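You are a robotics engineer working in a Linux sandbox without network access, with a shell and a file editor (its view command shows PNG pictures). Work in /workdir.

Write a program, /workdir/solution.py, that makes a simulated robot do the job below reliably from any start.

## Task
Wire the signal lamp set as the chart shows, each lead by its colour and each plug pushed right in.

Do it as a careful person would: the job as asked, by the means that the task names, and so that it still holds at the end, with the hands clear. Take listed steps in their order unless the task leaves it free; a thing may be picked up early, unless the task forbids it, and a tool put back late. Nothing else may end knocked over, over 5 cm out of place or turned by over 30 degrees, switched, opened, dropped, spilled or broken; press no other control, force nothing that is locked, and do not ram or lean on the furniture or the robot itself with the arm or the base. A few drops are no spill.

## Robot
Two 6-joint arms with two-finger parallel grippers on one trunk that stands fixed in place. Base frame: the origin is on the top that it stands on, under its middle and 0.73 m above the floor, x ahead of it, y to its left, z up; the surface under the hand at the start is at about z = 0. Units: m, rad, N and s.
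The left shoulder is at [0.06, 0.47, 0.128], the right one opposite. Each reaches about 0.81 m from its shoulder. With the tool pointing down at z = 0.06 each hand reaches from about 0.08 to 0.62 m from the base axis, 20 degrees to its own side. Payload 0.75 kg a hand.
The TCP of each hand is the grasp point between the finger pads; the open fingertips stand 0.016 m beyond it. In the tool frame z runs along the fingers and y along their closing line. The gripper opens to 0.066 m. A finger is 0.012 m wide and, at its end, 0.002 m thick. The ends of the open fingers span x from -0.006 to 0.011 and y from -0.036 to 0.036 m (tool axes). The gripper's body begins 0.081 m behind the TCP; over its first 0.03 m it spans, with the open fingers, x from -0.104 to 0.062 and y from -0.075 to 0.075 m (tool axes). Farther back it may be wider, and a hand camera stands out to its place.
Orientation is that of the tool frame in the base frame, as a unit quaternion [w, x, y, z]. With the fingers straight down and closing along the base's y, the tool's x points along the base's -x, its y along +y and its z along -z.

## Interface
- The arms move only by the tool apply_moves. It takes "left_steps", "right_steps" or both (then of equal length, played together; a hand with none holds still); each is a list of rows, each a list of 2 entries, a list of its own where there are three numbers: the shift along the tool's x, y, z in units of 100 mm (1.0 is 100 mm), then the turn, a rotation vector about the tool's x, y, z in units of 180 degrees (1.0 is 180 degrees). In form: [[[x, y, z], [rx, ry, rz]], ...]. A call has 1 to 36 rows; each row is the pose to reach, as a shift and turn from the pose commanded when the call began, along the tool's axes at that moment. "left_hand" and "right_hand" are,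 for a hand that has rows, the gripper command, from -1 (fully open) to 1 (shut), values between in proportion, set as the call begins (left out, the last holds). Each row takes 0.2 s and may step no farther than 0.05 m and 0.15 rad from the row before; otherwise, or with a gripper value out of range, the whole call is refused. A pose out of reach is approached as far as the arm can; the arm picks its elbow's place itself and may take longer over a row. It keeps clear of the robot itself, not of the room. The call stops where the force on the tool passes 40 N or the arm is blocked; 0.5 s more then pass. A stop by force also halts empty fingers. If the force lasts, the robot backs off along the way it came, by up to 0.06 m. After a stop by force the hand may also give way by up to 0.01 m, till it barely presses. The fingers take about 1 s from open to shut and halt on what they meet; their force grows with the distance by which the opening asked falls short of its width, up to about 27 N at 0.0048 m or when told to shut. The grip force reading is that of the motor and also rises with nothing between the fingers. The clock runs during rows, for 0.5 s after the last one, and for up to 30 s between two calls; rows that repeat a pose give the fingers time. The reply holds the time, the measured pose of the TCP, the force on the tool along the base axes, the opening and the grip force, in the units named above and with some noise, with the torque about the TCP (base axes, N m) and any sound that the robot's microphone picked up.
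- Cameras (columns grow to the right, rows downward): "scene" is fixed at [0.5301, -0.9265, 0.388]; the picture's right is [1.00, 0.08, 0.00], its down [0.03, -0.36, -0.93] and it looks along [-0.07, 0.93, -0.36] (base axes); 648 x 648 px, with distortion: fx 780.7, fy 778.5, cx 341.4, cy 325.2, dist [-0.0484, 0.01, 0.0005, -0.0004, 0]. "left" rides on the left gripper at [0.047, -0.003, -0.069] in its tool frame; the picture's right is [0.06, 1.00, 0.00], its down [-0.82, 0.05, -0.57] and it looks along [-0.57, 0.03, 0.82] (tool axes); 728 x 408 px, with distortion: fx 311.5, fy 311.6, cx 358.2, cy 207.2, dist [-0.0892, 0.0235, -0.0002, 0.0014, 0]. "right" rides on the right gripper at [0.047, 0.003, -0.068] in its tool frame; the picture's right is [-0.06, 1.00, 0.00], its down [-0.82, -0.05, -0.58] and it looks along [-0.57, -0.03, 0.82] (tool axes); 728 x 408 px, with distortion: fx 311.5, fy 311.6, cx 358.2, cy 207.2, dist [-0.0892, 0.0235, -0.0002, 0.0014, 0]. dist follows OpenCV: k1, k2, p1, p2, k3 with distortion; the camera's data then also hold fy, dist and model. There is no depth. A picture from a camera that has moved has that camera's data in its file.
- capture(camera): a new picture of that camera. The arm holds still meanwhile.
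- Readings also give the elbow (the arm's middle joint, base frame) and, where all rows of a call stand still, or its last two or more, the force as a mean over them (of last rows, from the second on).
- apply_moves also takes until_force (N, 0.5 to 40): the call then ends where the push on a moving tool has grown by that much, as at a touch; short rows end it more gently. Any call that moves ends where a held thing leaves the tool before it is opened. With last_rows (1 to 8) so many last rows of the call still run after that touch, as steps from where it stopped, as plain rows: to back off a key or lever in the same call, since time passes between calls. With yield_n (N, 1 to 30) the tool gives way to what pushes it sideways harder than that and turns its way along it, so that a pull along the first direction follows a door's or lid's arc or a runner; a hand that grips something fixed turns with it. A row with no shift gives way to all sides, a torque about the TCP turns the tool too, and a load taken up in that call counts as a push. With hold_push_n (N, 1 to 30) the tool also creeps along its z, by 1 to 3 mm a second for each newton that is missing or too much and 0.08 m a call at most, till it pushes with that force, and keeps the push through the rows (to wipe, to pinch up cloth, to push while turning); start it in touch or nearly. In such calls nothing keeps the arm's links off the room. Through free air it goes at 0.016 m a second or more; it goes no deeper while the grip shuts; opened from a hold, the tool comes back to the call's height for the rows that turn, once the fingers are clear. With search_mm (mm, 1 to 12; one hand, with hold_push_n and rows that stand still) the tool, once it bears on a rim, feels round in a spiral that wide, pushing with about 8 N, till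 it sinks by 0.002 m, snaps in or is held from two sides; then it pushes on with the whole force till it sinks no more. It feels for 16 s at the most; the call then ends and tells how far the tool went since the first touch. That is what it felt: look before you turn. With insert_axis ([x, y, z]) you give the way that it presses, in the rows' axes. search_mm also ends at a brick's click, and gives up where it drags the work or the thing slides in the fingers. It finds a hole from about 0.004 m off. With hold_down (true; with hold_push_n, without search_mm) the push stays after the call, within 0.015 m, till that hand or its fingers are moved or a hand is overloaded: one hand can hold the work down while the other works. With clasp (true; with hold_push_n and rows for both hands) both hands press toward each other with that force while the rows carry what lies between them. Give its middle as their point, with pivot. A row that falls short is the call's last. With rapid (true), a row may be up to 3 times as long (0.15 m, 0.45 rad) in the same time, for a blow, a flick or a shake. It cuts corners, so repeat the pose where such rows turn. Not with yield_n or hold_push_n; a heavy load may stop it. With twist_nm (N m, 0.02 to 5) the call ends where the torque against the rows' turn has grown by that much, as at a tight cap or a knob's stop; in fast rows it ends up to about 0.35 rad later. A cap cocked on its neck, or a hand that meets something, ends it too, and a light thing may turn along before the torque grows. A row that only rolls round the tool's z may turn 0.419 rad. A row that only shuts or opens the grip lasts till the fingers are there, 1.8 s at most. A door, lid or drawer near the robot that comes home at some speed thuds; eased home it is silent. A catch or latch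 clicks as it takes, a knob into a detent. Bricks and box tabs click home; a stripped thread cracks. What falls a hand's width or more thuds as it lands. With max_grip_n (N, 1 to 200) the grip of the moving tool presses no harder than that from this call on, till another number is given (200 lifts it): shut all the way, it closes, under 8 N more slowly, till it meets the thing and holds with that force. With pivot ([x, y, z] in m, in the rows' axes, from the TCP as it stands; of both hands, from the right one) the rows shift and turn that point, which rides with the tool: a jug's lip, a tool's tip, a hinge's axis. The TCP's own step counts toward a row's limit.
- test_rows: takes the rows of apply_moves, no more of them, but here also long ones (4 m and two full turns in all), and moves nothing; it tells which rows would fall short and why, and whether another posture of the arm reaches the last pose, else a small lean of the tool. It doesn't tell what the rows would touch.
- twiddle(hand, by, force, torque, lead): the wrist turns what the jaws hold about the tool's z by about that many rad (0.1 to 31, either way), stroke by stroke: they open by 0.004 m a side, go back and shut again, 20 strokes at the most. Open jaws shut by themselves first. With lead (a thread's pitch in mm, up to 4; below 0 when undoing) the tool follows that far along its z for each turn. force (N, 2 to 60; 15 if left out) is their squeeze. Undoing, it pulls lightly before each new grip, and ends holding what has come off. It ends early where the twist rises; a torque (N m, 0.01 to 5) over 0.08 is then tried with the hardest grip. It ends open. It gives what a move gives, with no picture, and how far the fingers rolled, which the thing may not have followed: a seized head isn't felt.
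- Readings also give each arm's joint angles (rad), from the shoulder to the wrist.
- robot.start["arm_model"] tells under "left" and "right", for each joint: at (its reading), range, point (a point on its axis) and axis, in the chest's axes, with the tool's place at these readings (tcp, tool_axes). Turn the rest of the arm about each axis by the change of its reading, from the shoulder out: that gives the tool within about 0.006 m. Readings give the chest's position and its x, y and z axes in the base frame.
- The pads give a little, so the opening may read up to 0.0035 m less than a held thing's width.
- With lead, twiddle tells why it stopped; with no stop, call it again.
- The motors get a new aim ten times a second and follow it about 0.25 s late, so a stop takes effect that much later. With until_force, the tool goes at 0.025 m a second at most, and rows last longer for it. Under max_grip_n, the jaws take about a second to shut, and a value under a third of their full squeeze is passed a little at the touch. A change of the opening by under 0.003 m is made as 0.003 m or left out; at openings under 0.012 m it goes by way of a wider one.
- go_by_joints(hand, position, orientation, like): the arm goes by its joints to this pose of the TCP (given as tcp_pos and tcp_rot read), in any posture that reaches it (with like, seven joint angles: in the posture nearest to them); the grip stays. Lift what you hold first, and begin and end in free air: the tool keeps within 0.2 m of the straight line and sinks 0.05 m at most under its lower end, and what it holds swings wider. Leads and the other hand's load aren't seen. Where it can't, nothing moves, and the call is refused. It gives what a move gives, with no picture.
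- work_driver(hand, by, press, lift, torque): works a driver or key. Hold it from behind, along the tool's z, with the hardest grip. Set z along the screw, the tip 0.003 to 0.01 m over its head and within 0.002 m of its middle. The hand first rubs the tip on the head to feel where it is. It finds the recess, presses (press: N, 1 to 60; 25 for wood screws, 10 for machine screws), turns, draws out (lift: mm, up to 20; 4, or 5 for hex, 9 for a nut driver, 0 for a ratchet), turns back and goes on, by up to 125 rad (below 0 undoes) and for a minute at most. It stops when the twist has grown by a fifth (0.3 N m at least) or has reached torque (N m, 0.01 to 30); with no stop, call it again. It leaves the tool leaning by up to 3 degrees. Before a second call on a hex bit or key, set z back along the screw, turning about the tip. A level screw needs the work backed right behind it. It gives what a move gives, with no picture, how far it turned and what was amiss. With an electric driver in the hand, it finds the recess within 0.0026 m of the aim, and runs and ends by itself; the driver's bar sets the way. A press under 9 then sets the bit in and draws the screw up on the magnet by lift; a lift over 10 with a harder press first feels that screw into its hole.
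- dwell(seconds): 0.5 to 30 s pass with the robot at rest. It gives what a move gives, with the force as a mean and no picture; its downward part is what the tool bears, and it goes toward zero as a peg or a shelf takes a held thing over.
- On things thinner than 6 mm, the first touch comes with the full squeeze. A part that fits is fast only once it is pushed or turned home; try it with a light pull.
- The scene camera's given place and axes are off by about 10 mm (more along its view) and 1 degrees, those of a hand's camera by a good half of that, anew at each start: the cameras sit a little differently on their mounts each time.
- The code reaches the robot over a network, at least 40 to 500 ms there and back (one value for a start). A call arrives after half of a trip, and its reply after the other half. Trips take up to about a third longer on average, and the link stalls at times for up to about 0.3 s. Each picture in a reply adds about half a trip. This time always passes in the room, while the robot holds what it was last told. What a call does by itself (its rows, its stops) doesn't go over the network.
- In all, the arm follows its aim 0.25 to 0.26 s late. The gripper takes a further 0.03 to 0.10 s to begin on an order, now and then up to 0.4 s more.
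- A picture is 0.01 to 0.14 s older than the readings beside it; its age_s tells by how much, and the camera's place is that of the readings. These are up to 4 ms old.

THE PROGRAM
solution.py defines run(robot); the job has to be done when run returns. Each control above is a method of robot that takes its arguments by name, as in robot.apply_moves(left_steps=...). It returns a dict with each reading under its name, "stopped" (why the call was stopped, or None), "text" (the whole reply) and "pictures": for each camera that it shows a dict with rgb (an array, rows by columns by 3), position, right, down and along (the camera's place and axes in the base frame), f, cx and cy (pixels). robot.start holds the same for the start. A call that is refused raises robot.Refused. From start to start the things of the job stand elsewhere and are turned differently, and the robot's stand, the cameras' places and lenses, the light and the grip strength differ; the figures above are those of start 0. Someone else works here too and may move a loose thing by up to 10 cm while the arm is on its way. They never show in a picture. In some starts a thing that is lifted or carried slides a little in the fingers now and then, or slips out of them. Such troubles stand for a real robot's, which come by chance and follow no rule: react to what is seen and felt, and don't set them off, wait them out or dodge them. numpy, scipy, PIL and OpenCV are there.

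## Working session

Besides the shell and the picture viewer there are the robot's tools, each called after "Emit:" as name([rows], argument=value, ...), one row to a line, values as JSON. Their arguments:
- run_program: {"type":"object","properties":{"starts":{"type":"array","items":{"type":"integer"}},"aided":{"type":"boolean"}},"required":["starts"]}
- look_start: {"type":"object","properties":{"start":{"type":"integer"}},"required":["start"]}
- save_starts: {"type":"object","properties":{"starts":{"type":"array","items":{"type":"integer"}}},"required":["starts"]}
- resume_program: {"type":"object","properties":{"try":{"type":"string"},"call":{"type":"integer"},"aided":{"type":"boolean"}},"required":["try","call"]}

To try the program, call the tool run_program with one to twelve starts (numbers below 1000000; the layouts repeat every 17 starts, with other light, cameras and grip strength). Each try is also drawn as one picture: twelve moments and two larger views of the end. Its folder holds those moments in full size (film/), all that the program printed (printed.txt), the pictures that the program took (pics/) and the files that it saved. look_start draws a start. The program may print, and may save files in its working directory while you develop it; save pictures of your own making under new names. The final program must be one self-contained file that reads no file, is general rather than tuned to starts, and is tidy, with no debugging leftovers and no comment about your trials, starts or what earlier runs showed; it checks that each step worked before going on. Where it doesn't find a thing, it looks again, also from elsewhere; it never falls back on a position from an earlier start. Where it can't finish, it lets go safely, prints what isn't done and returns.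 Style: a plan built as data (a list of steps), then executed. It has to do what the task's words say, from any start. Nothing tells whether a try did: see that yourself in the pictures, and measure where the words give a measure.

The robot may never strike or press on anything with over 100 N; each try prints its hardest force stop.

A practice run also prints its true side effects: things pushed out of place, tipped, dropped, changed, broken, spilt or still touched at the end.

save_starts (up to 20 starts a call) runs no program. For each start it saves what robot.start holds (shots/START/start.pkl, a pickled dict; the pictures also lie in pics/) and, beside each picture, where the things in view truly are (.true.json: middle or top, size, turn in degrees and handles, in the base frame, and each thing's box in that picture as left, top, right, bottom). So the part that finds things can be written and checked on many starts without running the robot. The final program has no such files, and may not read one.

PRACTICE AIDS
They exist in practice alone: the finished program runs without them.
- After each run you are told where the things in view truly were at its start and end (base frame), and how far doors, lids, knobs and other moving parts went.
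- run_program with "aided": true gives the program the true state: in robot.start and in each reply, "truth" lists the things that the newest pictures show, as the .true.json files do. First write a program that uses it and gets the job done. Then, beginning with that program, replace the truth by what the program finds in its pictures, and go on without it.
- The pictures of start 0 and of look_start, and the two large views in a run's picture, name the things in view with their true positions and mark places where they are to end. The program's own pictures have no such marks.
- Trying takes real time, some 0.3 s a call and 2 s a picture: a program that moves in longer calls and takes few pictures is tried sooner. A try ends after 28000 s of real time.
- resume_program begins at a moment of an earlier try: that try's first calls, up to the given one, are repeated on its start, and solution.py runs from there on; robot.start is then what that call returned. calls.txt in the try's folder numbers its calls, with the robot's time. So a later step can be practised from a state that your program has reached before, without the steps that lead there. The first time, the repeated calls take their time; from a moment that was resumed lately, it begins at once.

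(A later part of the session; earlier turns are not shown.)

```bash
cd /workdir && cat src/c_plug.py; cat src/d_hand.py
```

```text
# --------------------------------------------------------- seeing the plugs

COLOURS = ("red", "black", "yellow", "blue")
PIN, BODY_END, PLUG_END = 0.017, 0.045, 0.057       # along the plug, from the pin's tip
BODY_MIDDLE = (PIN + BODY_END) / 2
BODY_RADIUS, CORD_RADIUS = 0.006, 0.002
# The eight-sided body, the sleeve, the pin and the cord's start, as rings: place and radius.
PLUG_PARTS = ([(PIN, 0.0054), (0.018, 0.0065), (BODY_END, 0.0065), (0.048, 0.0043)],
              [(0.048, 0.0035), (PLUG_END, 0.0027)],
              [(0.0, 0.0005), (0.0018, 0.002), (PIN, 0.002)],
              [(PLUG_END, 0.0024), (0.065, 0.003)])


class Plug:
    """A plug's pose: the middle of its body and the way its pin points."""

    def __init__(self, middle, axis, score=0.0):
        self.middle, self.axis, self.score = np.asarray(middle, float), unit(axis), score

    def at(self, from_tip):
        return self.middle + (BODY_MIDDLE - from_tip) * self.axis

    def moved(self, frame):
        return Plug(carry(frame, self.middle), frame[:3, :3] @ self.axis, self.score)

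    def from_tip(self, point):
        return BODY_MIDDLE - (point - self.middle) @ self.axis

    def frame(self, across):
        x = unit(np.cross(across, self.axis))
        return pose(self.middle, np.column_stack([x, np.cross(self.axis, x), self.axis]))

    @property
    def angle(self):
        """Of a plug in tool axes: the degrees from the fingers' line to the pin, toward the camera."""
        return np.degrees(np.arctan2(self.axis[0], self.axis[2]))

    @property
    def depth(self):
        """Of a plug in tool axes: how far its axis lies from the pads' middle, toward the camera."""
        return (self.middle - PAD) @ np.cross([0, 1, 0], self.axis)


def gripped(from_tip, angle, deeper=0.0):
    """A plug in tool axes, held so far from its tip and at that angle to the fingers."""
    axis = turn([0, np.radians(angle), 0]) @ UP
    return Plug(PAD + (from_tip - BODY_MIDDLE) * axis + deeper * np.cross([0, 1, 0], axis), axis)


def holding(plug, across, held):
    """The tool pose that holds a plug in this way, the fingers closing along a given line."""
    return plug.frame(across) @ inverse(held.frame([0, 1, 0]))


def likeness(rgb, colour, ease=1.0):
    """How much each pixel looks like a lead of this colour, from 0 to 1; with more ease, paler ones count."""
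    r, g, b = np.moveaxis(rgb, -1, 0)
    if colour == "red":
        return ramp(ease * (r - g - np.abs(g - b)) / (r + g + 20), 0.08, 0.25)
    if colour == "blue":
        return ramp(ease * (b - r) / (b + r + 20), 0.18, 0.34)
    if colour == "yellow":
        return ramp(ease * (g - b - 0.9 * np.abs(r - g)) / (g + b + 20), 0.2, 0.36)
    return ramp(-rgb.max(axis=-1) / ease, -112, -80)


TINTS = {"red": (0.8, -1.2, 0), "blue": (-1, 0, 1), "yellow": (0, 0.6, -1.2), "black": (-0.4, -0.4, -0.2)}


def plug_probes():
    """Places in and round a plug's picture: from the tip, sideways, and the part each belongs to."""
    parts = [grid(np.linspace(PIN + 0.002, BODY_END - 0.001, 8), [-0.0046, -0.002, 0.002, 0.0046]),
             grid(np.linspace(0.049, 0.061, 4), [0.0]),
             grid(np.linspace(PIN + 0.002, BODY_END, 6), [-0.0085, 0.0085]),
             grid([0.004, 0.009], [-0.004, 0.0, 0.004]),
             grid([0.052, 0.056], [-0.006, 0.006]),
             grid([0.004, 0.007, 0.01, 0.013], [0.0])]
    return np.vstack(parts), np.repeat(np.arange(len(parts)), [len(part) for part in parts])


PLUG_PROBES = plug_probes()


def match_plugs(view, like, middles, axes):
    """For each candidate pose of a plug, how well its colour and its bright pin bear it out (1 at best)."""
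    places, part = PLUG_PROBES
    members = np.eye(6)[part]
    shine = ramp(cv2.morphologyEx(blur(view.rgb.min(axis=2), 1.0), cv2.MORPH_TOPHAT, disc(7)), 8, 25)
    image = np.dstack([like * view.clear, shine * view.clear, view.clear])
    scores = []
    for i in range(0, len(middles), 4000):
        middle, axis = middles[i:i + 4000, None], axes[i:i + 4000, None]
        side = unit(np.cross(middle - view.frame[:3, 3], axis))
        points = middle + (BODY_MIDDLE - places[:, :1]) * axis + places[:, 1:] * side
        alike, bright, weight = np.moveaxis(sample(image, view.project(points)), -1, 0)
        values = np.where(part == 5, bright, alike) + (1 - weight) * np.where(part < 2, 0.4, 0.15)
        scores.append(values @ members / members.sum(axis=0) @ [0.63, 0.2, -0.5, -0.3, -0.25, 0.17])
    return np.concatenate(scores)


def corners_of(rings):
    """The corners of an eight-sided body in a plug's frame."""
    angles = np.radians(np.arange(22.5, 360, 45))
    return np.array([[r * np.cos(a), r * np.sin(a), BODY_MIDDLE - at] for at, r in rings for a in angles])


def silhouette(view, frame):
    """Points on a plug's outline in its own frame, points a little farther round, and which are the pin's."""
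    hulls = []
    for corners in map(corners_of, PLUG_PARTS):
        pixels = view.project(carry(frame, corners)).astype(np.float32)
        order = cv2.convexHull(pixels, returnPoints=False).ravel()
        hulls.append((corners[order], pixels[order]))
    rows = []
    for part, (corners, pixels) in enumerate(hulls[:3]):
        others = [hull[1] for hull in hulls if hull[1] is not pixels]
        for i in range(len(corners)):
            step, seen_step = corners[i] - corners[i - 1], pixels[i] - pixels[i - 1]
            count = int(np.sqrt(np.linalg.norm(seen_step)) + 0.3) * (np.linalg.norm(seen_step) > 2)
            for share in (np.arange(count) + 0.5) / max(count, 1):
                pixel = (pixels[i - 1] + share * seen_step).tolist()
                if all(cv2.pointPolygonTest(other, pixel, True) < -1 for other in others):
                    rows.append((corners[i - 1] + share * step, corners[i], part == 2))
    return map(np.array, zip(*rows))


def fit_plug(view, colour, frame, spread, reaches=(5, 3, 2, 2)):
    """Fits a plug to the picture's edges, from a guess of its frame that is good to the spread."""
    soft = blur(view.rgb, 0.7)
    change = np.zeros(6)
    for some in (reaches[:2], reaches[2:]):
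        points, onward, on_pin = silhouette(view, frame @ nudge(change))

        def outline(change):
            placed = frame @ nudge(change)
            pixels = view.project(carry(placed, points))
            return pixels, sideways(pixels, view.project(carry(placed, onward)))

        def field(probes):
            rgb = sample(soft, probes)
            mirrored = np.linalg.norm(rgb - rgb[:, -1:], axis=2)
            return np.where(on_pin[:, None], 0.6 * mirrored, rgb @ TINTS[colour])

        change, seen, fits = fit_outline(field, view.clear, outline, np.zeros(6), spread, some, 12, change)
    plug = Plug([0, 0, 0], UP, np.sum(seen & fits) / max(np.sum(seen), 12)).moved(frame @ nudge(change))
    plug.dbg = (outline(change), seen, fits, change)
    return plug


def ridges(view, like, height, radii):
    """Level poses, in all headings, along the middle of what is alike and about so thick."""
    thickness = cv2.distanceTransform((like * view.clear > 0.5).astype(np.uint8), cv2.DIST_L2, 5)
    pixels = np.argwhere((thickness > 1.3) & (thickness > 0.85 * ndimage.maximum_filter(thickness, 7)))[:, ::-1]
    places = view.at_height(pixels, height) if len(pixels) else np.zeros((0, 3))
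    pixel = carry(inverse(view.frame), places)[:, 2] / view.focal[0]
    radius = thickness[pixels[:, 1], pixels[:, 0]] * pixel * (pixel < 0.0022)
    places = np.unique(np.round(places[(radius > radii[0]) & (radius < radii[1])] / 0.002), axis=0) * 0.002
    ways = np.array([turn(angle * UP)[0] for angle in np.radians(np.arange(0, 360, 10))])
    return np.repeat(places, len(ways), axis=0), np.tile(ways, (len(places), 1))


def match_cords(view, like, middles, axes):
    """For each candidate pose of a short piece of cord, how well its colour bears it out (1 at best)."""
    probes = grid(span(0.016, 0.004), [-0.006, 0, 0.006])
    points = middles[:, None] + probes[:, :1] * axes[:, None] + probes[:, 1:] * np.cross(UP, axes)[:, None]
    return sample(like * view.clear, view.project(points)) @ np.tile([-1, 1, -1], 9) / 9


def likenesses(view, colour):
    """Pictures of the likeness to a colour at several eases, which allow for shade and glare."""
    return [likeness(blur(view.rgb, 0.7), colour, ease) for ease in ((0.62, 0.8, 1, 1.43) if colour == "black" else (1, 1.7))]


def candidates(view, colour, height, radii, match):
    """Level poses of a thing of a colour, and their scores."""
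    found = [([UP], [UP], [0.0])]
    for like in likenesses(view, colour):
        middles, axes = ridges(view, like, height, radii)
        if len(middles):
            found.append((middles, axes, match(view, like, middles, axes)))
    return map(np.concatenate, zip(*found))


def find_cords(view, colour, height):
    """Short straight pieces of a cord of a colour, as if they lay at a height."""
    middles, axes, scores = candidates(view, colour, height, (0.0008, 0.0036), match_cords)
    found = []
    while scores.max() > 0.7:
        found.append(Plug(middles[scores.argmax()], axes[scores.argmax()], scores.max()))
        scores[np.linalg.norm(middles - found[-1].middle, axis=1) < 0.02] = -1
    return found


def fit_lying(view, colour, middle, axis, score):
    plug = fit_plug(view, colour, Plug(middle, axis).frame(UP), [0.004, 0.002, 0.004, 0.05, 0.15, 0.1])
    plug.score = min(score, plug.score + 0.25)
    return plug


def find_plugs(view, colour, height, least=0.55):
    """The plugs of a colour that lie about level at a height."""
    middles, axes, scores = candidates(view, colour, height, (0.0038, 0.011), match_plugs)
    found = []
    while len(found) < 4 and scores.max() > least:
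        middle, axis, score = middles[scores.argmax()], axes[scores.argmax()], scores.max()
        scores[np.linalg.norm(middles - middle, axis=1) < 0.011] = -1
        scores[(np.linalg.norm(np.cross(middles - middle, axis), axis=1) < 0.008)
               & (np.abs((middles - middle) @ axis) < 0.025)] = -1
        plug = fit_lying(view, colour, middle, axis, score)
        if plug.score > least:
            found.append(plug)
    return found


def find_again(view, colour, plug):
    """A lying plug from closer by, or None if it isn't about where it was seen."""
    changes = grid(span(0.021, 0.0015), span(0.021, 0.0015), span(0.35, 0.0875))
    middles, axes = plug.middle + changes * LEVEL, Rotation.from_rotvec(changes * UP).apply(unit(plug.axis * LEVEL))
    scores = np.max([match_plugs(view, like, middles, axes) for like in likenesses(view, colour)], axis=0)
    plug = fit_lying(view, colour, middles[scores.argmax()], axes[scores.argmax()], scores.max())
    return plug if plug.score > 0.55 else None


def find_held(view, colour, expected):
    """The plug between the fingers, seen in tool axes; it may have slid or turned since it was."""
    def surprise(plug):
        return (4 * abs(plug.from_tip(PAD) - expected.from_tip(PAD)) + 0.003 * abs(plug.angle - expected.angle)
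                + 10 * abs(plug.depth - expected.depth))

    first = expected.frame([0, 1, 0])
    slips = grid(span(0.0045, 0.0015), span(0.016, 0.001), span(0.72, 0.06))
    frames = np.array([nudge([*(first[:3, :3] @ [x, 0, z]), 0, angle, 0], PAD) @ first for x, z, angle in slips])
    points, onward, on_pin = silhouette(view, first)
    pixels, farther = (view.project(each @ frames[:, :3, :3].transpose(0, 2, 1) + frames[:, None, :3, 3])
                       for each in (points, onward))
    image = np.dstack([blur(view.rgb, 1.0), view.clear])
    inner, outer = (sample(image, pixels + away * sideways(pixels, farther)) for away in (-2.5, 2.5))
    steps, shown = (inner - outer)[..., :3], inner[..., 3] * outer[..., 3]
    contrast = np.where(on_pin, 0.6 * np.linalg.norm(steps, axis=2), steps @ TINTS[colour])
    scores = np.mean(shown * ramp(contrast, 5, 40) + 0.5 * (1 - shown), axis=1) - np.abs(slips) @ [5, 2, 0.1]
    guesses = [first]
    for _ in range(6):
        guesses.append(frames[scores.argmax()])
        scores[np.abs(pixels - pixels[scores.argmax()]).max(axis=(1, 2)) < 5] = -9
    fits = [fit_plug(view, colour, guess, [0.003, 0.001, 0.003, 0.02, 0.07, 0.1], (4, 3, 2, 2)) for guess in guesses]
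    best = max(fits, key=lambda plug: plug.score - surprise(plug))
    unmoved = fit_plug(view, colour, first, [1e-4, 2e-4, 1e-4, 0.005, 0.002, 0.1], (3, 2, 2))
    return best if best.score > max(0.5, min(expected.score, unmoved.score + 0.1)) else expected


def stands(view, colour, socket):
    """Whether a plug may stand in a socket: its colour is not plainly missing there."""
    side = unit(np.cross(socket - view.frame[:3, 3], UP))
    probes = grid(span(0.004, 0.001), np.arange(0.006, 0.028, 0.002))
    pixels = view.project(socket + (probes[:, :1] + span(0.004, 0.002)[:, None, None]) * side + probes[:, 1:] * UP)
    unlike = view.clear * (1 - np.max(likenesses(view, colour)[:3], axis=0))
    return sample(unlike, pixels).mean(axis=1).min() < 0.75


def cord_across_pin(view, colour, frame, socket):
    """Whether a cord of a colour crosses the pin of a plug in this frame, where it could be trapped.

    A cord that looks much thinner than the pin lies well beyond it.
    """
    ring = carry(Plug(socket + BODY_MIDDLE * UP, -UP).frame([0, 1, 0]), corners_of([(-0.001, RING), (0.002, RING)]))
    body, pin, near = (carry(frame, corners_of(rings)) for rings in (*PLUG_PARTS[::2], [(0.004, RING), (PIN, RING)]))
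    cord = cv2.morphologyEx(likeness(blur(view.rgb, 0.7), colour).round(), cv2.MORPH_OPEN, disc(2))
    cord *= view.clear * (1 - view.covered(body, 2))
    pixel = carry(inverse(view.frame), pin)[:, 2].mean() / view.focal[0]
    radii = pixel * cv2.distanceTransform(cord.astype(np.uint8), cv2.DIST_L2, 5)
    beside = radii * view.covered(near, 10) * (1 - view.covered(pin, 3)) * (1 - view.covered(ring, 3))
    sides = np.hsplit(beside, [int(view.project(pin)[:, 0].mean())])
    return (np.sum(cord * view.covered(pin, 4)) > 10 and min(map(np.count_nonzero, sides)) > 25
            and beside.max() > 0.72 * CORD_RADIUS)


def hide_plug(view, plug):
    view.hide(carry(plug.frame([0.6, 0.64, 0.48]), grid([-0.007, 0.007], [-0.007, 0.007], [-0.026, 0.015])))


# ---------------------------------------------------------------- the hands

OPEN = 0.066
FRICTION = np.radians([0.28, 0.7, 0.36, 0.3, 0.4, 0.45])    # how far each joint trails its command
STIFFNESS = np.array([80, 220, 240, 35, 75, 15])            # of each joint, N m per rad


class Hand:
    """One arm. Poses given to it are true ones; it allows for joint offsets and friction."""

    def __init__(self, robot, side):
        self.robot, self.side, self.sign = robot, side, 1 if side == "left" else -1
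        self.model = robot.start["arm_model"][side]
        self.linkage = Linkage(self.model, np.array(robot.start["chest position"]))
        self.offsets = np.zeros(6)      # true joint angles less the read ones
        self.lead = np.zeros(6)         # commanded joint angles less the read ones
        self.held = None                # the plug in the fingers, in tool axes
        self.shut_at = 0.0              # the opening at which the fingers last came to rest
        self.snapped = False            # whether a snap was heard since this hand came to a socket
        self.note(robot.start)
        self.given = self.mount = inverse(self.read) @ camera_pose(self.capture())
        self.mounts = []

    def capture(self):
        return self.robot.capture(camera=self.side)["pictures"][self.side]

    def note(self, reply):
        axes = np.eye(3)
        for axis, angle, at in zip(self.model["axis"], reply[f"{self.side}_joint angles"], self.model["at"]):
            axes = axes @ turn(np.multiply(axis, angle - at))
        axes = Rotation.from_matrix(axes @ np.transpose(self.model["tool_axes"])).as_matrix()
        self.read = pose(reply[f"{self.side}_tcp_pos"], axes)
        self.width = reply[f"{self.side}_grip_width"]
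        self.force = np.array(reply[f"{self.side}_ft_force"])
        self.snapped |= "snap" in reply["text"]

    def shifted(self, tool, offsets):
        q = self.linkage.joints(tool)
        return self.linkage.tool(q + offsets) @ inverse(self.linkage.tool(q)) @ tool

    @property
    def tool(self):
        return self.shifted(self.read, self.offsets)

    @property
    def command(self):
        return self.shifted(self.read, self.lead)

    @property
    def has_body(self):
        """Whether the fingers have shut on something as thick as a plug's body."""
        return 0.009 < self.width < 0.0135

    def slack(self, tool):
        return min(self.linkage.slack(tool), self.linkage.slack(self.shifted(tool, -self.offsets)))

    def look(self, learn_mount=False):
        view = View(self.capture())
        if learn_mount:
            mount, share = fit_mount(view, self.given, self.width)
            if share > 0.75:
                self.mounts.append(mount)
                axes = Rotation.from_matrix([mount[:3, :3] for mount in self.mounts]).mean().as_matrix()
                self.mount = pose(np.mean(self.mounts, axis=0)[:3, 3], axes)
        view.frame = self.tool @ self.mount
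        hide_fingers(view, self.mount, self.width)
        return view

    def find_held(self, view, colour):
        """The held plug as a view of this hand's camera shows it."""
        view = copy(view)
        view.frame = self.mount
        return find_held(view, colour, self.held)

    def play(self, commands, width=None, **options):
        """Sends commanded poses as rows."""
        if width is not None:
            options[f"{self.side}_hand"] = float(1 - 2 * width / OPEN)
        poses = [self.command]
        for command in commands:
            before = poses[-1]
            step = inverse(before) @ command
            change = np.r_[step[:3, 3], turn_of(step)]
            count = int(max(np.linalg.norm(change[:3]) / 0.045, np.linalg.norm(change[3:]) / 0.14)) + 1
            poses += [before @ nudge(change * (k + 1) / count) for k in range(count)]
        for i in range(0, len(poses) - 1, 36):
            steps = [inverse(poses[i]) @ command for command in poses[i + 1:i + 37]]
            rows = [[(step[:3, 3] * 10).tolist(), (turn_of(step) / np.pi).tolist()] for step in steps]
            reply = self.robot.apply_moves(**{f"{self.side}_steps": rows}, **options)
            self.note(reply)
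            self.lead = self.linkage.joints(poses[i] @ steps[-1]) - self.linkage.joints(self.read)
            stopped = reply["stopped"] or ("out of reach" in reply["text"] and "out of reach")
            if stopped:
                self.lead = np.zeros(6)
            if self.held and self.width < self.shut_at - 0.0025:
                self.held = None
                raise Trouble("the plug slipped from the fingers")
            if stopped:
                raise Trouble(f"the {self.side} hand was stopped: {stopped}")

    def follow(self, way, touching=False, **options):
        """Goes through poses as they are read, each joint's command leading it by its friction."""
        now, lead, commands = self.linkage.joints(self.read), self.lead, []
        for tool in way + way[-1:] * 2:
            q = self.linkage.joints(tool)
            lead = np.clip(lead + 8 * (q - now), -FRICTION, FRICTION)
            commands.append(self.shifted(tool, lead))
            now = q
        self.play(commands, **options)
        if not touching:
            self.lead = lead

    def line(self, first, last, step):
        """Poses along a way: straight where it is short, else as the joints turn evenly."""
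        whole, turning = inverse(first) @ last, np.abs(self.linkage.joints(last) - self.linkage.joints(first))
        change = np.r_[whole[:3, 3], turn_of(whole)]
        count = int(max(np.linalg.norm(change[:3]) / step, np.linalg.norm(change[3:]) / 0.09,
                        turning.max() / 0.1)) + 1
        return [first @ nudge(change * k / count) if turning.max() < 0.6
                else self.linkage.between(first, last, k / count) for k in range(1, count)] + [last]

    def move(self, *tools, step=0.025, **options):
        stops = [self.read] + [self.shifted(tool, -self.offsets) for tool in tools]
        self.follow([tool for leg in zip(stops, stops[1:]) for tool in self.line(*leg, step)], **options)

    def raised(self, tool, height):
        """The pose with the fingertips at least that high, drawn in as the reach asks."""
        rise = height - carry(tool, PAD)[2]
        return self.linkage.drawn_in(pose(rise * UP) @ tool) if rise > 0 else tool

    def leaned(self, tool):
        """The pose, leaned about the fingertips toward the shoulder as far as the reach asks."""
        tip = carry(tool, PAD)
        hinge = unit(np.cross(tip - self.linkage.shoulder, UP))
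        leans = [nudge([0, 0, 0, *hinge * angle], tip) @ tool for angle in np.radians(np.arange(0, 61, 5))]
        return cheapest((np.linalg.norm(carry(lean, PAD) - tip) + 0.001 * number + 0.1 * max(3 - self.slack(lean), 0), lean)
                        for number, lean in enumerate(map(self.linkage.drawn_in, leans)))

    def travel(self, tool, height=0.16, **options):
        """Goes up, across and down."""
        self.move(self.raised(self.tool, height), self.raised(tool, height), tool, **options)

    def trace(self, point, places, **options):
        """Takes a point of the tool through places close by, the wrist's joints staying as they are."""
        levers = self.linkage.levers(self.linkage.joints(self.read), point)[:3]
        changes = (places - carry(self.tool, point)) @ np.linalg.inv(levers)
        self.follow([self.shifted(self.read, np.r_[change, 0, 0, 0]) for change in changes], **options)

    def shift(self, point, place):
        """Eases a point of the tool to a place close by."""
        self.trace(point, place + np.linspace(0.8, 0, 5)[:, None] ** 2 * (carry(self.tool, point) - place))

    def settle(self, point, place, within, tries=3):
        """Shifts again while the point is off its place; its height counts half."""
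        for _ in range(tries):
            if np.linalg.norm((place - carry(self.tool, point)) * [1, 1, 0.5]) > within:
                self.shift(point, place)

    def grip(self, width, force=200):
        self.play([self.command], width, max_grip_n=force)
        self.shut_at = self.width

    def let_go(self, width):
        self.held = None
        self.grip(width)

    def let_up(self):
        """Stops bearing on what the fingers touch."""
        self.play([self.read] * 2)

    def shove(self, point, place, push):
        """Pushes down with a force, or pulls, while steering a point of the tool to stay over a place."""
        levers = self.linkage.levers(self.linkage.joints(self.read), point)
        way = (place - carry(self.tool, point)) * LEVEL - 0.001 * np.sign(push) * UP
        change = np.r_[way @ np.linalg.inv(levers[:3]), 0, 0, 0]
        lead = np.clip(4 * change, -FRICTION, FRICTION) - push * levers @ UP / STIFFNESS
        self.play([self.shifted(self.read, change + lead)] * 3)

    def bear_down(self, force, commands, **options):
        self.play(commands, hold_push_n=force, insert_axis=(-self.command[2, :3]).tolist(), **options)
        self.lead = self.linkage.levers(self.linkage.joints(self.read)) @ -self.force / STIFFNESS
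```

```bash
cd /workdir && cat src/a_base.py src/b_see.py
```

```text
from collections import namedtuple
from copy import copy

import cv2
import numpy as np
from scipy import ndimage
from scipy.spatial.transform import Rotation

UP = np.array([0.0, 0.0, 1.0])
LEVEL = np.array([1.0, 1.0, 0.0])
PAD = np.array([0.0, 0.0, 0.0125])          # where the fingertips hold a thing (tool axes)


class Trouble(Exception):
    """A step did not work out."""


def cheapest(options):
    """Of (cost, choice) pairs, the choice with the least finite cost, else None."""
    cost, choice = min(options, key=lambda option: option[0], default=(np.inf, None))
    return choice if np.isfinite(cost) else None


def thriftiest(options, more):
    """The least (cost, choice) once more(choice) is added, which is worked out only where it matters."""
    best = (np.inf, None)
    for cost, choice in sorted(options, key=lambda option: option[0]):
        if cost < best[0]:
            best = min(best, (cost + more(choice), choice), key=lambda option: option[0])
    return best


# ---------------------------------------------------------------- geometry

def unit(v):
    v = np.asarray(v, float)
    return v / np.maximum(np.linalg.norm(v, axis=-1, keepdims=True), 1e-12)


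def turn(rotvec):
    return cv2.Rodrigues(np.array(rotvec, float))[0]


def turn_of(matrix):
    return Rotation.from_matrix(matrix[:3, :3]).as_rotvec()


def pose(place=(0, 0, 0), axes=None):
    frame = np.eye(4)
    frame[:3, 3] = place
    if axes is not None:
        frame[:3, :3] = axes
    return frame


def inverse(frame):
    return pose(-frame[:3, :3].T @ frame[:3, 3], frame[:3, :3].T)


def carry(frame, points):
    return np.asarray(points, float) @ frame[:3, :3].T + frame[:3, 3]


def nudge(change, about=(0, 0, 0)):
    """The motion that turns by change[3:] about a point and shifts by change[:3]."""
    axes = turn(change[3:])
    return pose(np.add(about, change[:3]) - axes @ about, axes)


def aim(heading, tilt, roll=0.0):
    """Tool axes: fingers tilted from straight down toward a heading, camera below (degrees)."""
    heading, tilt, roll = np.radians([heading, tilt, roll])
    return turn([0, 0, heading]) @ turn([0, np.pi - tilt, 0]) @ turn([0, 0, roll])


def put(point, place, axes):
    """The tool pose with these axes that has a point of the tool at a place."""
    return pose(np.asarray(place) - axes @ point, axes)


def heading_of(v):
    return np.degrees(np.arctan2(v[1], v[0]))


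def angle_between(a, b):
    return np.degrees(np.arccos(np.clip(unit(a) @ unit(b), -1, 1)))


def wrap(degrees):
    return (degrees + 180) % 360 - 180


# -------------------------------------------------------------- kinematics

class Linkage:
    """An arm's joints: swing, upper arm's rise, elbow, forearm roll, wrist bend, tool roll."""

    LOW = np.radians([-170, 5, 16, -170, 16, -170])
    HIGH = np.radians([170, 170, 160, 170, 120, 170])

    def __init__(self, model, chest):
        points = np.array(model["point"])
        self.shoulder = points[1] + chest
        self.upper = np.linalg.norm(points[3] - points[1])
        self.fore = np.linalg.norm(points[5] - points[3])
        self.hand = np.linalg.norm(np.array(model["tcp"]) - points[5])

    def links(self, q):
        """Elbow, wrist and tool pose at these joint angles."""
        axes = turn([0, 0, q[0]]) @ turn([0, -q[1], 0])
        elbow = self.shoulder + self.upper * axes[:, 0]
        axes = axes @ turn([0, q[2], 0])
        wrist = elbow + self.fore * axes[:, 0]
        axes = axes @ turn([q[3], 0, 0]) @ turn([0, q[4], 0]) @ turn([q[5], 0, 0])
        tool = pose(wrist + self.hand * axes[:, 0], axes @ turn([0, np.pi / 2, 0]))
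        return elbow, wrist, tool

    def tool(self, q):
        return self.links(q)[2]

    def joints(self, tool):
        """Joint angles for a tool pose; the elbow comes out straight where it is too far."""
        reach = tool[:3, 3] - self.hand * tool[:3, 2] - self.shoulder
        span = np.linalg.norm(reach)
        cosine = (span ** 2 - self.upper ** 2 - self.fore ** 2) / (2 * self.upper * self.fore)
        elbow = np.arccos(np.clip(cosine, -1, 1))
        rise = np.arcsin(reach[2] / span) + np.arctan2(
            self.fore * np.sin(elbow), self.upper + self.fore * np.cos(elbow))
        swing = np.arctan2(reach[1], reach[0])
        forearm = turn([0, 0, swing]) @ turn([0, elbow - rise, 0])
        w = forearm.T @ tool[:3, :3] @ turn([0, -np.pi / 2, 0])
        return np.array([swing, rise, elbow, np.arctan2(w[1, 0], -w[2, 0]),
                         np.arccos(np.clip(w[0, 0], -1, 1)), np.arctan2(w[0, 1], w[0, 2])])

    def slack(self, tool):
        """Degrees left to the nearest joint limit; negative where the pose is out of reach."""
        q = self.joints(tool)
        return np.degrees(min(np.min(q - self.LOW), np.min(self.HIGH - q)))

    def levers(self, q, point=PAD):
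        """How a point of the tool moves with each joint, a row for each."""
        place = carry(self.tool(q), point)
        return np.array([carry(self.tool(q + step), point) - place for step in np.eye(6) * 1e-5]) / 1e-5

    def drawn_in(self, tool):
        """The pose, shifted level toward the shoulder as far as it lies beyond an easy reach."""
        reach = tool[:3, 3] - self.hand * tool[:3, 2] - self.shoulder
        level = np.sqrt((0.985 * (self.upper + self.fore)) ** 2 - reach[2] ** 2)
        return pose(reach * LEVEL * min(level / np.hypot(*reach[:2]) - 1, 0)) @ tool

    def between(self, first, last, share):
        """A pose on the way by the joints, no lower than the straight way would be."""
        q = (1 - share) * self.joints(first) + share * self.joints(last)
        tool = self.tool(q)
        sag = (1 - share) * first[2, 3] + share * last[2, 3] - tool[2, 3]
        q[1] += max(sag, 0) / np.hypot(*(tool[:3, 3] - self.shoulder)[:2])
        return self.tool(q)


# ---------------------------------------------------------------- pictures

def camera_pose(picture):
    axes = np.column_stack([picture["right"], picture["down"], picture["along"]])
    return pose(picture["position"], Rotation.from_matrix(axes).as_matrix())


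class View:
    """A picture with its lens, and the camera's pose in the frame that is worked in."""

    def __init__(self, picture, frame=None):
        self.rgb = np.asarray(picture["rgb"], np.float32)
        self.focal = np.array([picture["f"], picture.get("fy", picture["f"])])
        self.centre = np.array([picture["cx"], picture["cy"]])
        self.dist = np.array(picture.get("dist", np.zeros(5)), float)
        self.frame = camera_pose(picture) if frame is None else frame
        self.clear = np.ones(self.rgb.shape[:2], np.float32)

    def project(self, points, frame=None):
        p = carry(inverse(self.frame if frame is None else frame), points)
        depth = np.maximum(p[..., 2], 1e-4)
        x, y = p[..., 0] / depth, p[..., 1] / depth
        r2 = np.minimum(x * x + y * y, 3.0)
        k1, k2, p1, p2, k3 = self.dist
        radial = 1 + r2 * (k1 + r2 * (k2 + r2 * k3))
        xc, yc = np.clip(x, -2, 2), np.clip(y, -2, 2)
        bent = np.stack([x * radial + 2 * p1 * xc * yc + p2 * (r2 + 2 * xc * xc),
                         y * radial + 2 * p2 * xc * yc + p1 * (r2 + 2 * yc * yc)], -1)
        return bent * self.focal + self.centre

    def at_height(self, pixels, height):
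        """Where the rays through some pixels reach a height."""
        flat = (np.asarray(pixels, float).reshape(-1, 1, 2) - self.centre) / self.focal
        xy = cv2.undistortPoints(flat, np.eye(3), self.dist).reshape(-1, 2)
        rays, eye = np.column_stack([xy, np.ones(len(xy))]) @ self.frame[:3, :3].T, self.frame[:3, 3]
        return eye + rays * (height - eye[2]) / rays[:, 2:]

    def covered(self, corners, margin=0):
        """The pixels that a body with these corners covers, with so many more round them."""
        mask = np.zeros_like(self.clear)
        if carry(inverse(self.frame), corners)[:, 2].min() > 0.02:
            cv2.fillConvexPoly(mask, cv2.convexHull(np.round(self.project(corners)).astype(np.int32)), 1)
        return cv2.dilate(mask, disc(margin))

    def hide(self, corners):
        self.clear = self.clear * (1 - self.covered(corners))


def sample(image, pixels):
    """Values of an image at pixels (any shape, x and y last); zero outside it."""
    flat = np.clip(pixels, -9, 9999).reshape(-1, 2).astype(np.float32)
    padded = np.zeros((-(-len(flat) // 1024) * 1024, 2), np.float32)
    padded[:len(flat)] = flat
    values = cv2.remap(image, padded.reshape(-1, 1024, 2), None, cv2.INTER_LINEAR)
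    return values.reshape(len(padded), -1)[:len(flat)].reshape(pixels.shape[:-1] + image.shape[2:])


def blur(image, sigma):
    return cv2.GaussianBlur(image, (0, 0), sigma)


def disc(radius):
    return cv2.getStructuringElement(cv2.MORPH_ELLIPSE, (2 * radius + 1, 2 * radius + 1))


def ramp(value, low, high):
    return np.clip((value - low) / (high - low), 0, 1).astype(np.float32)


def fit_outline(field, clear, outline, start, spread, reaches, contrast, now=None):
    """Moves a model till its outline lies on the edges where a field falls off.

    outline(parameters) gives pixels on the outline and their outward normals. Returns the
    parameters and, for each point, whether it is in view and whether it lies on an edge.
    """
    start, spread = np.array(start, float), np.array(spread, float)
    now = start if now is None else now
    for reach in reaches:
        points, normals = outline(now)
        offsets = np.arange(-reach - 1.5, reach + 1.6, 0.5)
        probes = points[:, None] + offsets[:, None] * normals[:, None]
        values = field(probes)
        free = sample(clear, probes) > 0.99
        fall = (values[:, :-4] - values[:, 4:]) * (free[:, :-4] & free[:, 4:])
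        offsets = offsets[2:-2]
        peaks = (fall[:, 1:-1] >= fall[:, :-2]) & (fall[:, 1:-1] >= fall[:, 2:])
        appeal = np.minimum(fall[:, 1:-1], 3 * contrast) * np.exp(-0.7 * (offsets[1:-1] / reach) ** 2)
        best = np.argmax(appeal * peaks, axis=1) + 1
        rows = np.arange(len(points))
        before, peak, after = fall[rows, best - 1], fall[rows, best], fall[rows, best + 1]
        fine = np.clip((after - before) / np.maximum(2 * peak - before - after, 1e-6), -1, 1) / 4
        edges = points + (offsets[best] + fine)[:, None] * normals
        trust = ramp(peak, 0.4 * contrast, contrast) * peaks[rows, best - 1]
        slopes = np.column_stack([
            np.sum((outline(now + step)[0] - points) * normals, 1) / 0.01
            for step in np.diag(spread * 0.01)])
        gaps = np.sum((edges - points) * normals, 1)
        change = np.zeros(len(now))
        for _ in range(4):
            weight = trust / (1 + ((gaps - slopes @ change) / (0.3 * reach)) ** 2)
            change = np.linalg.solve(slopes.T @ (slopes * weight[:, None]) + np.eye(len(now)),
                                     slopes.T @ (weight * gaps) + (start - now) / spread)
        now = now + change * spread
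    on_edge = (trust > 0.5) & (np.abs(gaps - slopes @ change) < 1.2)
    return now, free.all(axis=1), on_edge


def sideways(first, second):
    """Unit normals on the left of the picture's steps from first to second."""
    step = unit(second - first)
    return np.stack([step[..., 1], -step[..., 0]], -1)


# ------------------------------------------------------- seeing the fingers

# One finger's outline (tool axes, y from its pad): back, tip's outer and inner corners, pad.
FINGER = np.array([[0.0127, 0.0114, -0.006], [0.0084, 0.0016, 0.016], [0.0084, 0.0, 0.016],
                   [-0.0016, 0.0, 0.016], [-0.0165, 0.0041, -0.025]])


def grid(*ranges):
    return np.stack(np.meshgrid(*ranges, indexing="ij"), -1).reshape(-1, len(ranges))


def span(half, step):
    count = int(round(half / step))
    return np.arange(-count, count + 1) * step


def finger_edges(width):
    """Points on both fingers' outlines, and for each a point a little farther round."""
    corners = FINGER + [0, width / 2, 0]
    points, onward = [], []
    for side in (1, -1):
        for index, count in ((0, 10), (2, 8), (3, 12)):
            first, second = corners[index:index + 2] * [1, side, 1]
            share = np.linspace(0.1, 0.9, count)[:, None]
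            points.append(first + share * (second - first))
            onward.append(first + (share - 0.01 * side) * (second - first))
    return np.vstack(points), np.vstack(onward)


def fit_mount(view, given, width):
    """The hand camera's pose in the tool, from its view of the fingers, and the share that fits."""
    points, onward = finger_edges(width)

    def outline(change):
        frame = given @ nudge(change)
        pixels = view.project(points, frame)
        return pixels, sideways(pixels, view.project(onward, frame))

    light = view.rgb.max(axis=2)
    shade = blur(np.log(light + 20), 2)
    shifts = grid(span(0.016, 0.001), span(0.016, 0.001), span(0.028, 0.002))
    pixels = view.project(points - (shifts @ given[:3, :3].T)[:, None], given)
    normals = outline(np.zeros(6))[1]
    steps = sample(shade, pixels + 5 * normals) - sample(shade, pixels - 5 * normals)
    shift = shifts[np.clip(steps, -0.6, 0.6).mean(axis=1).argmax()]
    dark = -blur(light, 0.8)
    change, seen, fits = fit_outline(lambda probes: sample(dark, probes), view.clear, outline,
                                     [*shift, 0, 0, 0], [0.02] * 6, (8, 5, 3, 2, 2), 15)
    return given @ nudge(change), np.sum(fits & seen) / max(np.sum(seen), 30)


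def hide_fingers(view, mount, width):
    """Marks the pixels that the hand's own fingers cover."""
    back = FINGER[1] + 1.6 * (FINGER[0] - FINGER[1])
    pad = FINGER[3] + 1.6 * (FINGER[4] - FINGER[3])
    corners = np.vstack([back, FINGER, pad]) + [0, width / 2, 0]
    covered = np.zeros(view.clear.shape, np.uint8)
    for side in (1, -1):
        pixels = view.project(corners * [1, side, 1], mount)
        far = view.centre[0] + 900 * side
        rim = np.vstack([pixels, [pixels[-1, 0], 900], [far, 900], [far, pixels[0, 1] - 60]])
        cv2.fillPoly(covered, [np.round(rim).astype(np.int32)], 1)
    view.clear = 1 - cv2.dilate(covered, np.ones((3, 3), np.uint8)).astype(np.float32)


# --------------------------------------------- seeing the set and the chart
# The set's frame: origin on the table under its middle, x toward the sockets, y along their row.
# The chart's frame: origin at the middle of its foot, x out of its front.

BOARD_Z = 0.009
BOARD_MIDDLE, BOARD_HALF = np.array([0.085, 0.0]), np.array([0.185, 0.44])
SET_Z, SET_HALF = 0.037, np.array([0.08, 0.2])
LABELS = np.array([[0.022, 0.098 * k] for k in (-1.5, -0.5, 0.5, 1.5)])
LABEL_HALF = np.array([0.0145, 0.0435])
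SOCKETS = np.array([[0.05, y + side * 0.024, SET_Z] for y in LABELS[:, 1] for side in (-1, 1)])
RING = 0.0085

SHEET = pose(axes=turn([0, np.radians(62), 0]))       # the chart's print; x runs down it
SHEET_HALF = np.array([0.15, 0.21])
PANELS = np.array([[-0.2265, 0.1 * k] for k in (-1.5, -0.5, 0.5, 1.5)])
PANEL_HALF = np.array([0.0375, 0.046])
DOTS = np.array([[-0.2025, 0.05 * (k - 3.5), 0.0] for k in range(8)])


def outside(points, middles, half):
    """How far points lie outside the nearest of some rectangles; negative within."""
    return np.max(np.abs(points[..., None, :2] - middles) - half, axis=-1).min(axis=-1)


def rectangle_edges(middles, half, counts, tint):
    for middle in middles:
        corners = middle + half * [[1, 1], [1, -1], [-1, -1], [-1, 1], [1, 1]]
        for first, second, count in zip(corners, corners[1:], counts * 2):
            for share in np.linspace(0.08, 0.92, count):
                yield first + share * (second - first), first + (share + 0.01) * (second - first), tint


def ring_edges(middles, radius, tint):
    for middle in middles:
        for a in np.linspace(0, 2 * np.pi, 16, endpoint=False):
            yield *(middle + radius * np.array([np.cos(b), np.sin(b)]) for b in (a, a - 0.02)), tint


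class Face:
    """A flat print: points that are tan or not, and edges at which a tint falls off."""

    def __init__(self, plane, points, depth_in_tan, edges):
        def lift(flat):
            return carry(plane, np.pad(flat, ((0, 0), (0, 1))))

        clear = np.abs(depth_in_tan) > 0.001
        self.points, self.tan = lift(points[clear]), depth_in_tan[clear] > 0
        edge, onward, self.tints = map(np.array, zip(*edges))
        self.edge, self.onward = lift(edge), lift(onward)


def set_face():
    points = grid(np.arange(-0.002, 0.095, 0.0058), span(0.215, 0.0082))
    ring = np.linalg.norm(points[:, None] - SOCKETS[:, :2], axis=2).min(axis=1) - RING
    wood = np.min([outside(points, LABELS, LABEL_HALF), ring, -outside(points, [[0, 0]], SET_HALF)], axis=0)
    return Face(pose([0, 0, SET_Z]), points, wood,
                [*rectangle_edges(LABELS, LABEL_HALF, (14, 6), (0, 0, 1)),
                 *ring_edges(SOCKETS[:, :2], RING, (0.5, -1.7, 0.5))])


def chart_face():
    points = grid(np.arange(-0.29, -0.12, 0.012), span(0.205, 0.0102))
    return Face(SHEET, points, -outside(points, PANELS, PANEL_HALF),
                rectangle_edges(PANELS, PANEL_HALF, (10, 8), (0, 0, -1)))


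SET_FACE, CHART_FACE = set_face(), chart_face()


def match_face(view, face, frames):
    """For each candidate pose of a face, how well the picture bears out where it is tan."""
    soft = blur(view.rgb, 1.0)
    tan = np.clip((soft[..., 1] - soft[..., 2]) / (soft[..., 1] + soft[..., 2] + 30), -0.05, 0.2)
    image = np.dstack([tan, view.clear])
    scores = []
    for part in np.array_split(frames, -(-len(frames) // 200)):
        placed = face.points @ part[:, :3, :3].transpose(0, 2, 1) + part[:, None, :3, 3]
        value, weight = np.moveaxis(sample(image, view.project(placed)), -1, 0)
        total = weight.sum(axis=1, keepdims=True) + 1e-6
        a = value - (value * weight).sum(axis=1, keepdims=True) / total
        b = face.tan - (face.tan * weight).sum(axis=1, keepdims=True) / total
        spread = np.sqrt((weight * a * a).sum(axis=1) * (weight * b * b).sum(axis=1))
        scores.append((weight * a * b).sum(axis=1) / (spread + 2.0))
    return np.concatenate(scores)


def slid(frame, *ranges):
    """A frame shifted on the table and turned about its own upright, in all combinations."""
    return np.array([nudge([x, y, 0, 0, 0, a], frame[:3, 3]) @ frame for x, y, a in grid(*ranges)])


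Sighting = namedtuple("Sighting", "frame pivot hits misses")


def fit_face(view, face, frame, reach):
    """Fits a face to the picture's edges, from a guess that is good to about the reach (m)."""
    edge = carry(frame, face.edge)
    shown = sample(view.clear, view.project(edge)) > 0.5
    if shown.sum() < 25:
        return None
    distance = np.linalg.norm(edge - view.frame[:3, 3], axis=1)
    pivot = np.average(edge, axis=0, weights=shown / distance ** 2)
    away = np.linalg.norm(pivot - view.frame[:3, 3])

    def outline(change):
        placed = nudge(change, pivot) @ frame
        pixels = view.project(carry(placed, face.edge))
        return pixels, sideways(pixels, view.project(carry(placed, face.onward)))

    soft = blur(view.rgb, 0.7)
    widest = np.clip(reach * view.focal[0] / away, 4, 10)
    change, seen, fits = fit_outline(
        lambda probes: np.einsum("npc,nc->np", sample(soft, probes), face.tints), view.clear, outline,
        np.zeros(6), [reach] * 3 + [4 * reach] * 3, (*np.geomspace(widest, 1.5, 6), 1.5), 18)
    near = seen & (distance < 1.6 * away)
    return Sighting(nudge(change, pivot) @ frame, pivot, np.sum(near & fits), np.sum(near & ~fits))


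def find_face(view, face, frames, tries=4):
    """The best fit of a face that begins at one of these poses, or None where none is good."""
    scores = match_face(view, face, frames)
    found = []
    while len(found) < tries and scores.max() > 0.15:
        frame = frames[scores.argmax()]
        scores[np.linalg.norm(frames[:, :3, 3] - frame[:3, 3], axis=1) < 0.02] = 0
        finer = slid(frame, span(0.006, 0.003), span(0.006, 0.003), span(0.02, 0.02))
        found.append(fit_face(view, face, finer[match_face(view, face, finer).argmax()], 0.01))
    return best_sighting(found)


def best_sighting(sightings):
    good = [s for s in sightings if s and s.hits >= max(25, 1.2 * s.misses)]
    return max(good, key=lambda s: s.hits - 0.7 * s.misses, default=None)


def read_dots(view, chart):
    """The colour of each socket's dot on the chart; None where it is hidden or unclear."""
    angles = np.linspace(0, 2 * np.pi, 8, endpoint=False)
    middle = 0.003 * np.column_stack([np.cos(angles), np.sin(angles), 0 * angles])
    beside = np.array([[0, 0.015, 0], [0, -0.015, 0], [0.023, 0.013, 0], [0.023, -0.013, 0]])
    colours = []
    for dot in DOTS:
        pixels = view.project(carry(chart @ SHEET, dot + np.vstack([middle, beside])))
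        rgb = sample(view.rgb, pixels) + 1
        ink, panel, paper = np.median(rgb[:8], axis=0), rgb[8:10], rgb[10:]
        r, g, b = ink / paper.mean(axis=0)
        fits = {"red": r - g > 0.25, "yellow": min(r, g) - b > 0.42, "blue": b - r > 0.25,
                "black": max(r, g, b) < 0.5 and np.ptp([r, g, b]) < 0.15}
        plain = (sample(view.clear, pixels).min() > 0.9 and paper.min() > 60
                 and np.all(np.abs(panel[:, 0] / paper[:, 0] - 0.92) < 0.2))
        names = [name for name, fit in fits.items() if fit and plain]
        colours.append(names[0] if len(names) == 1 else None)
    return colours
```

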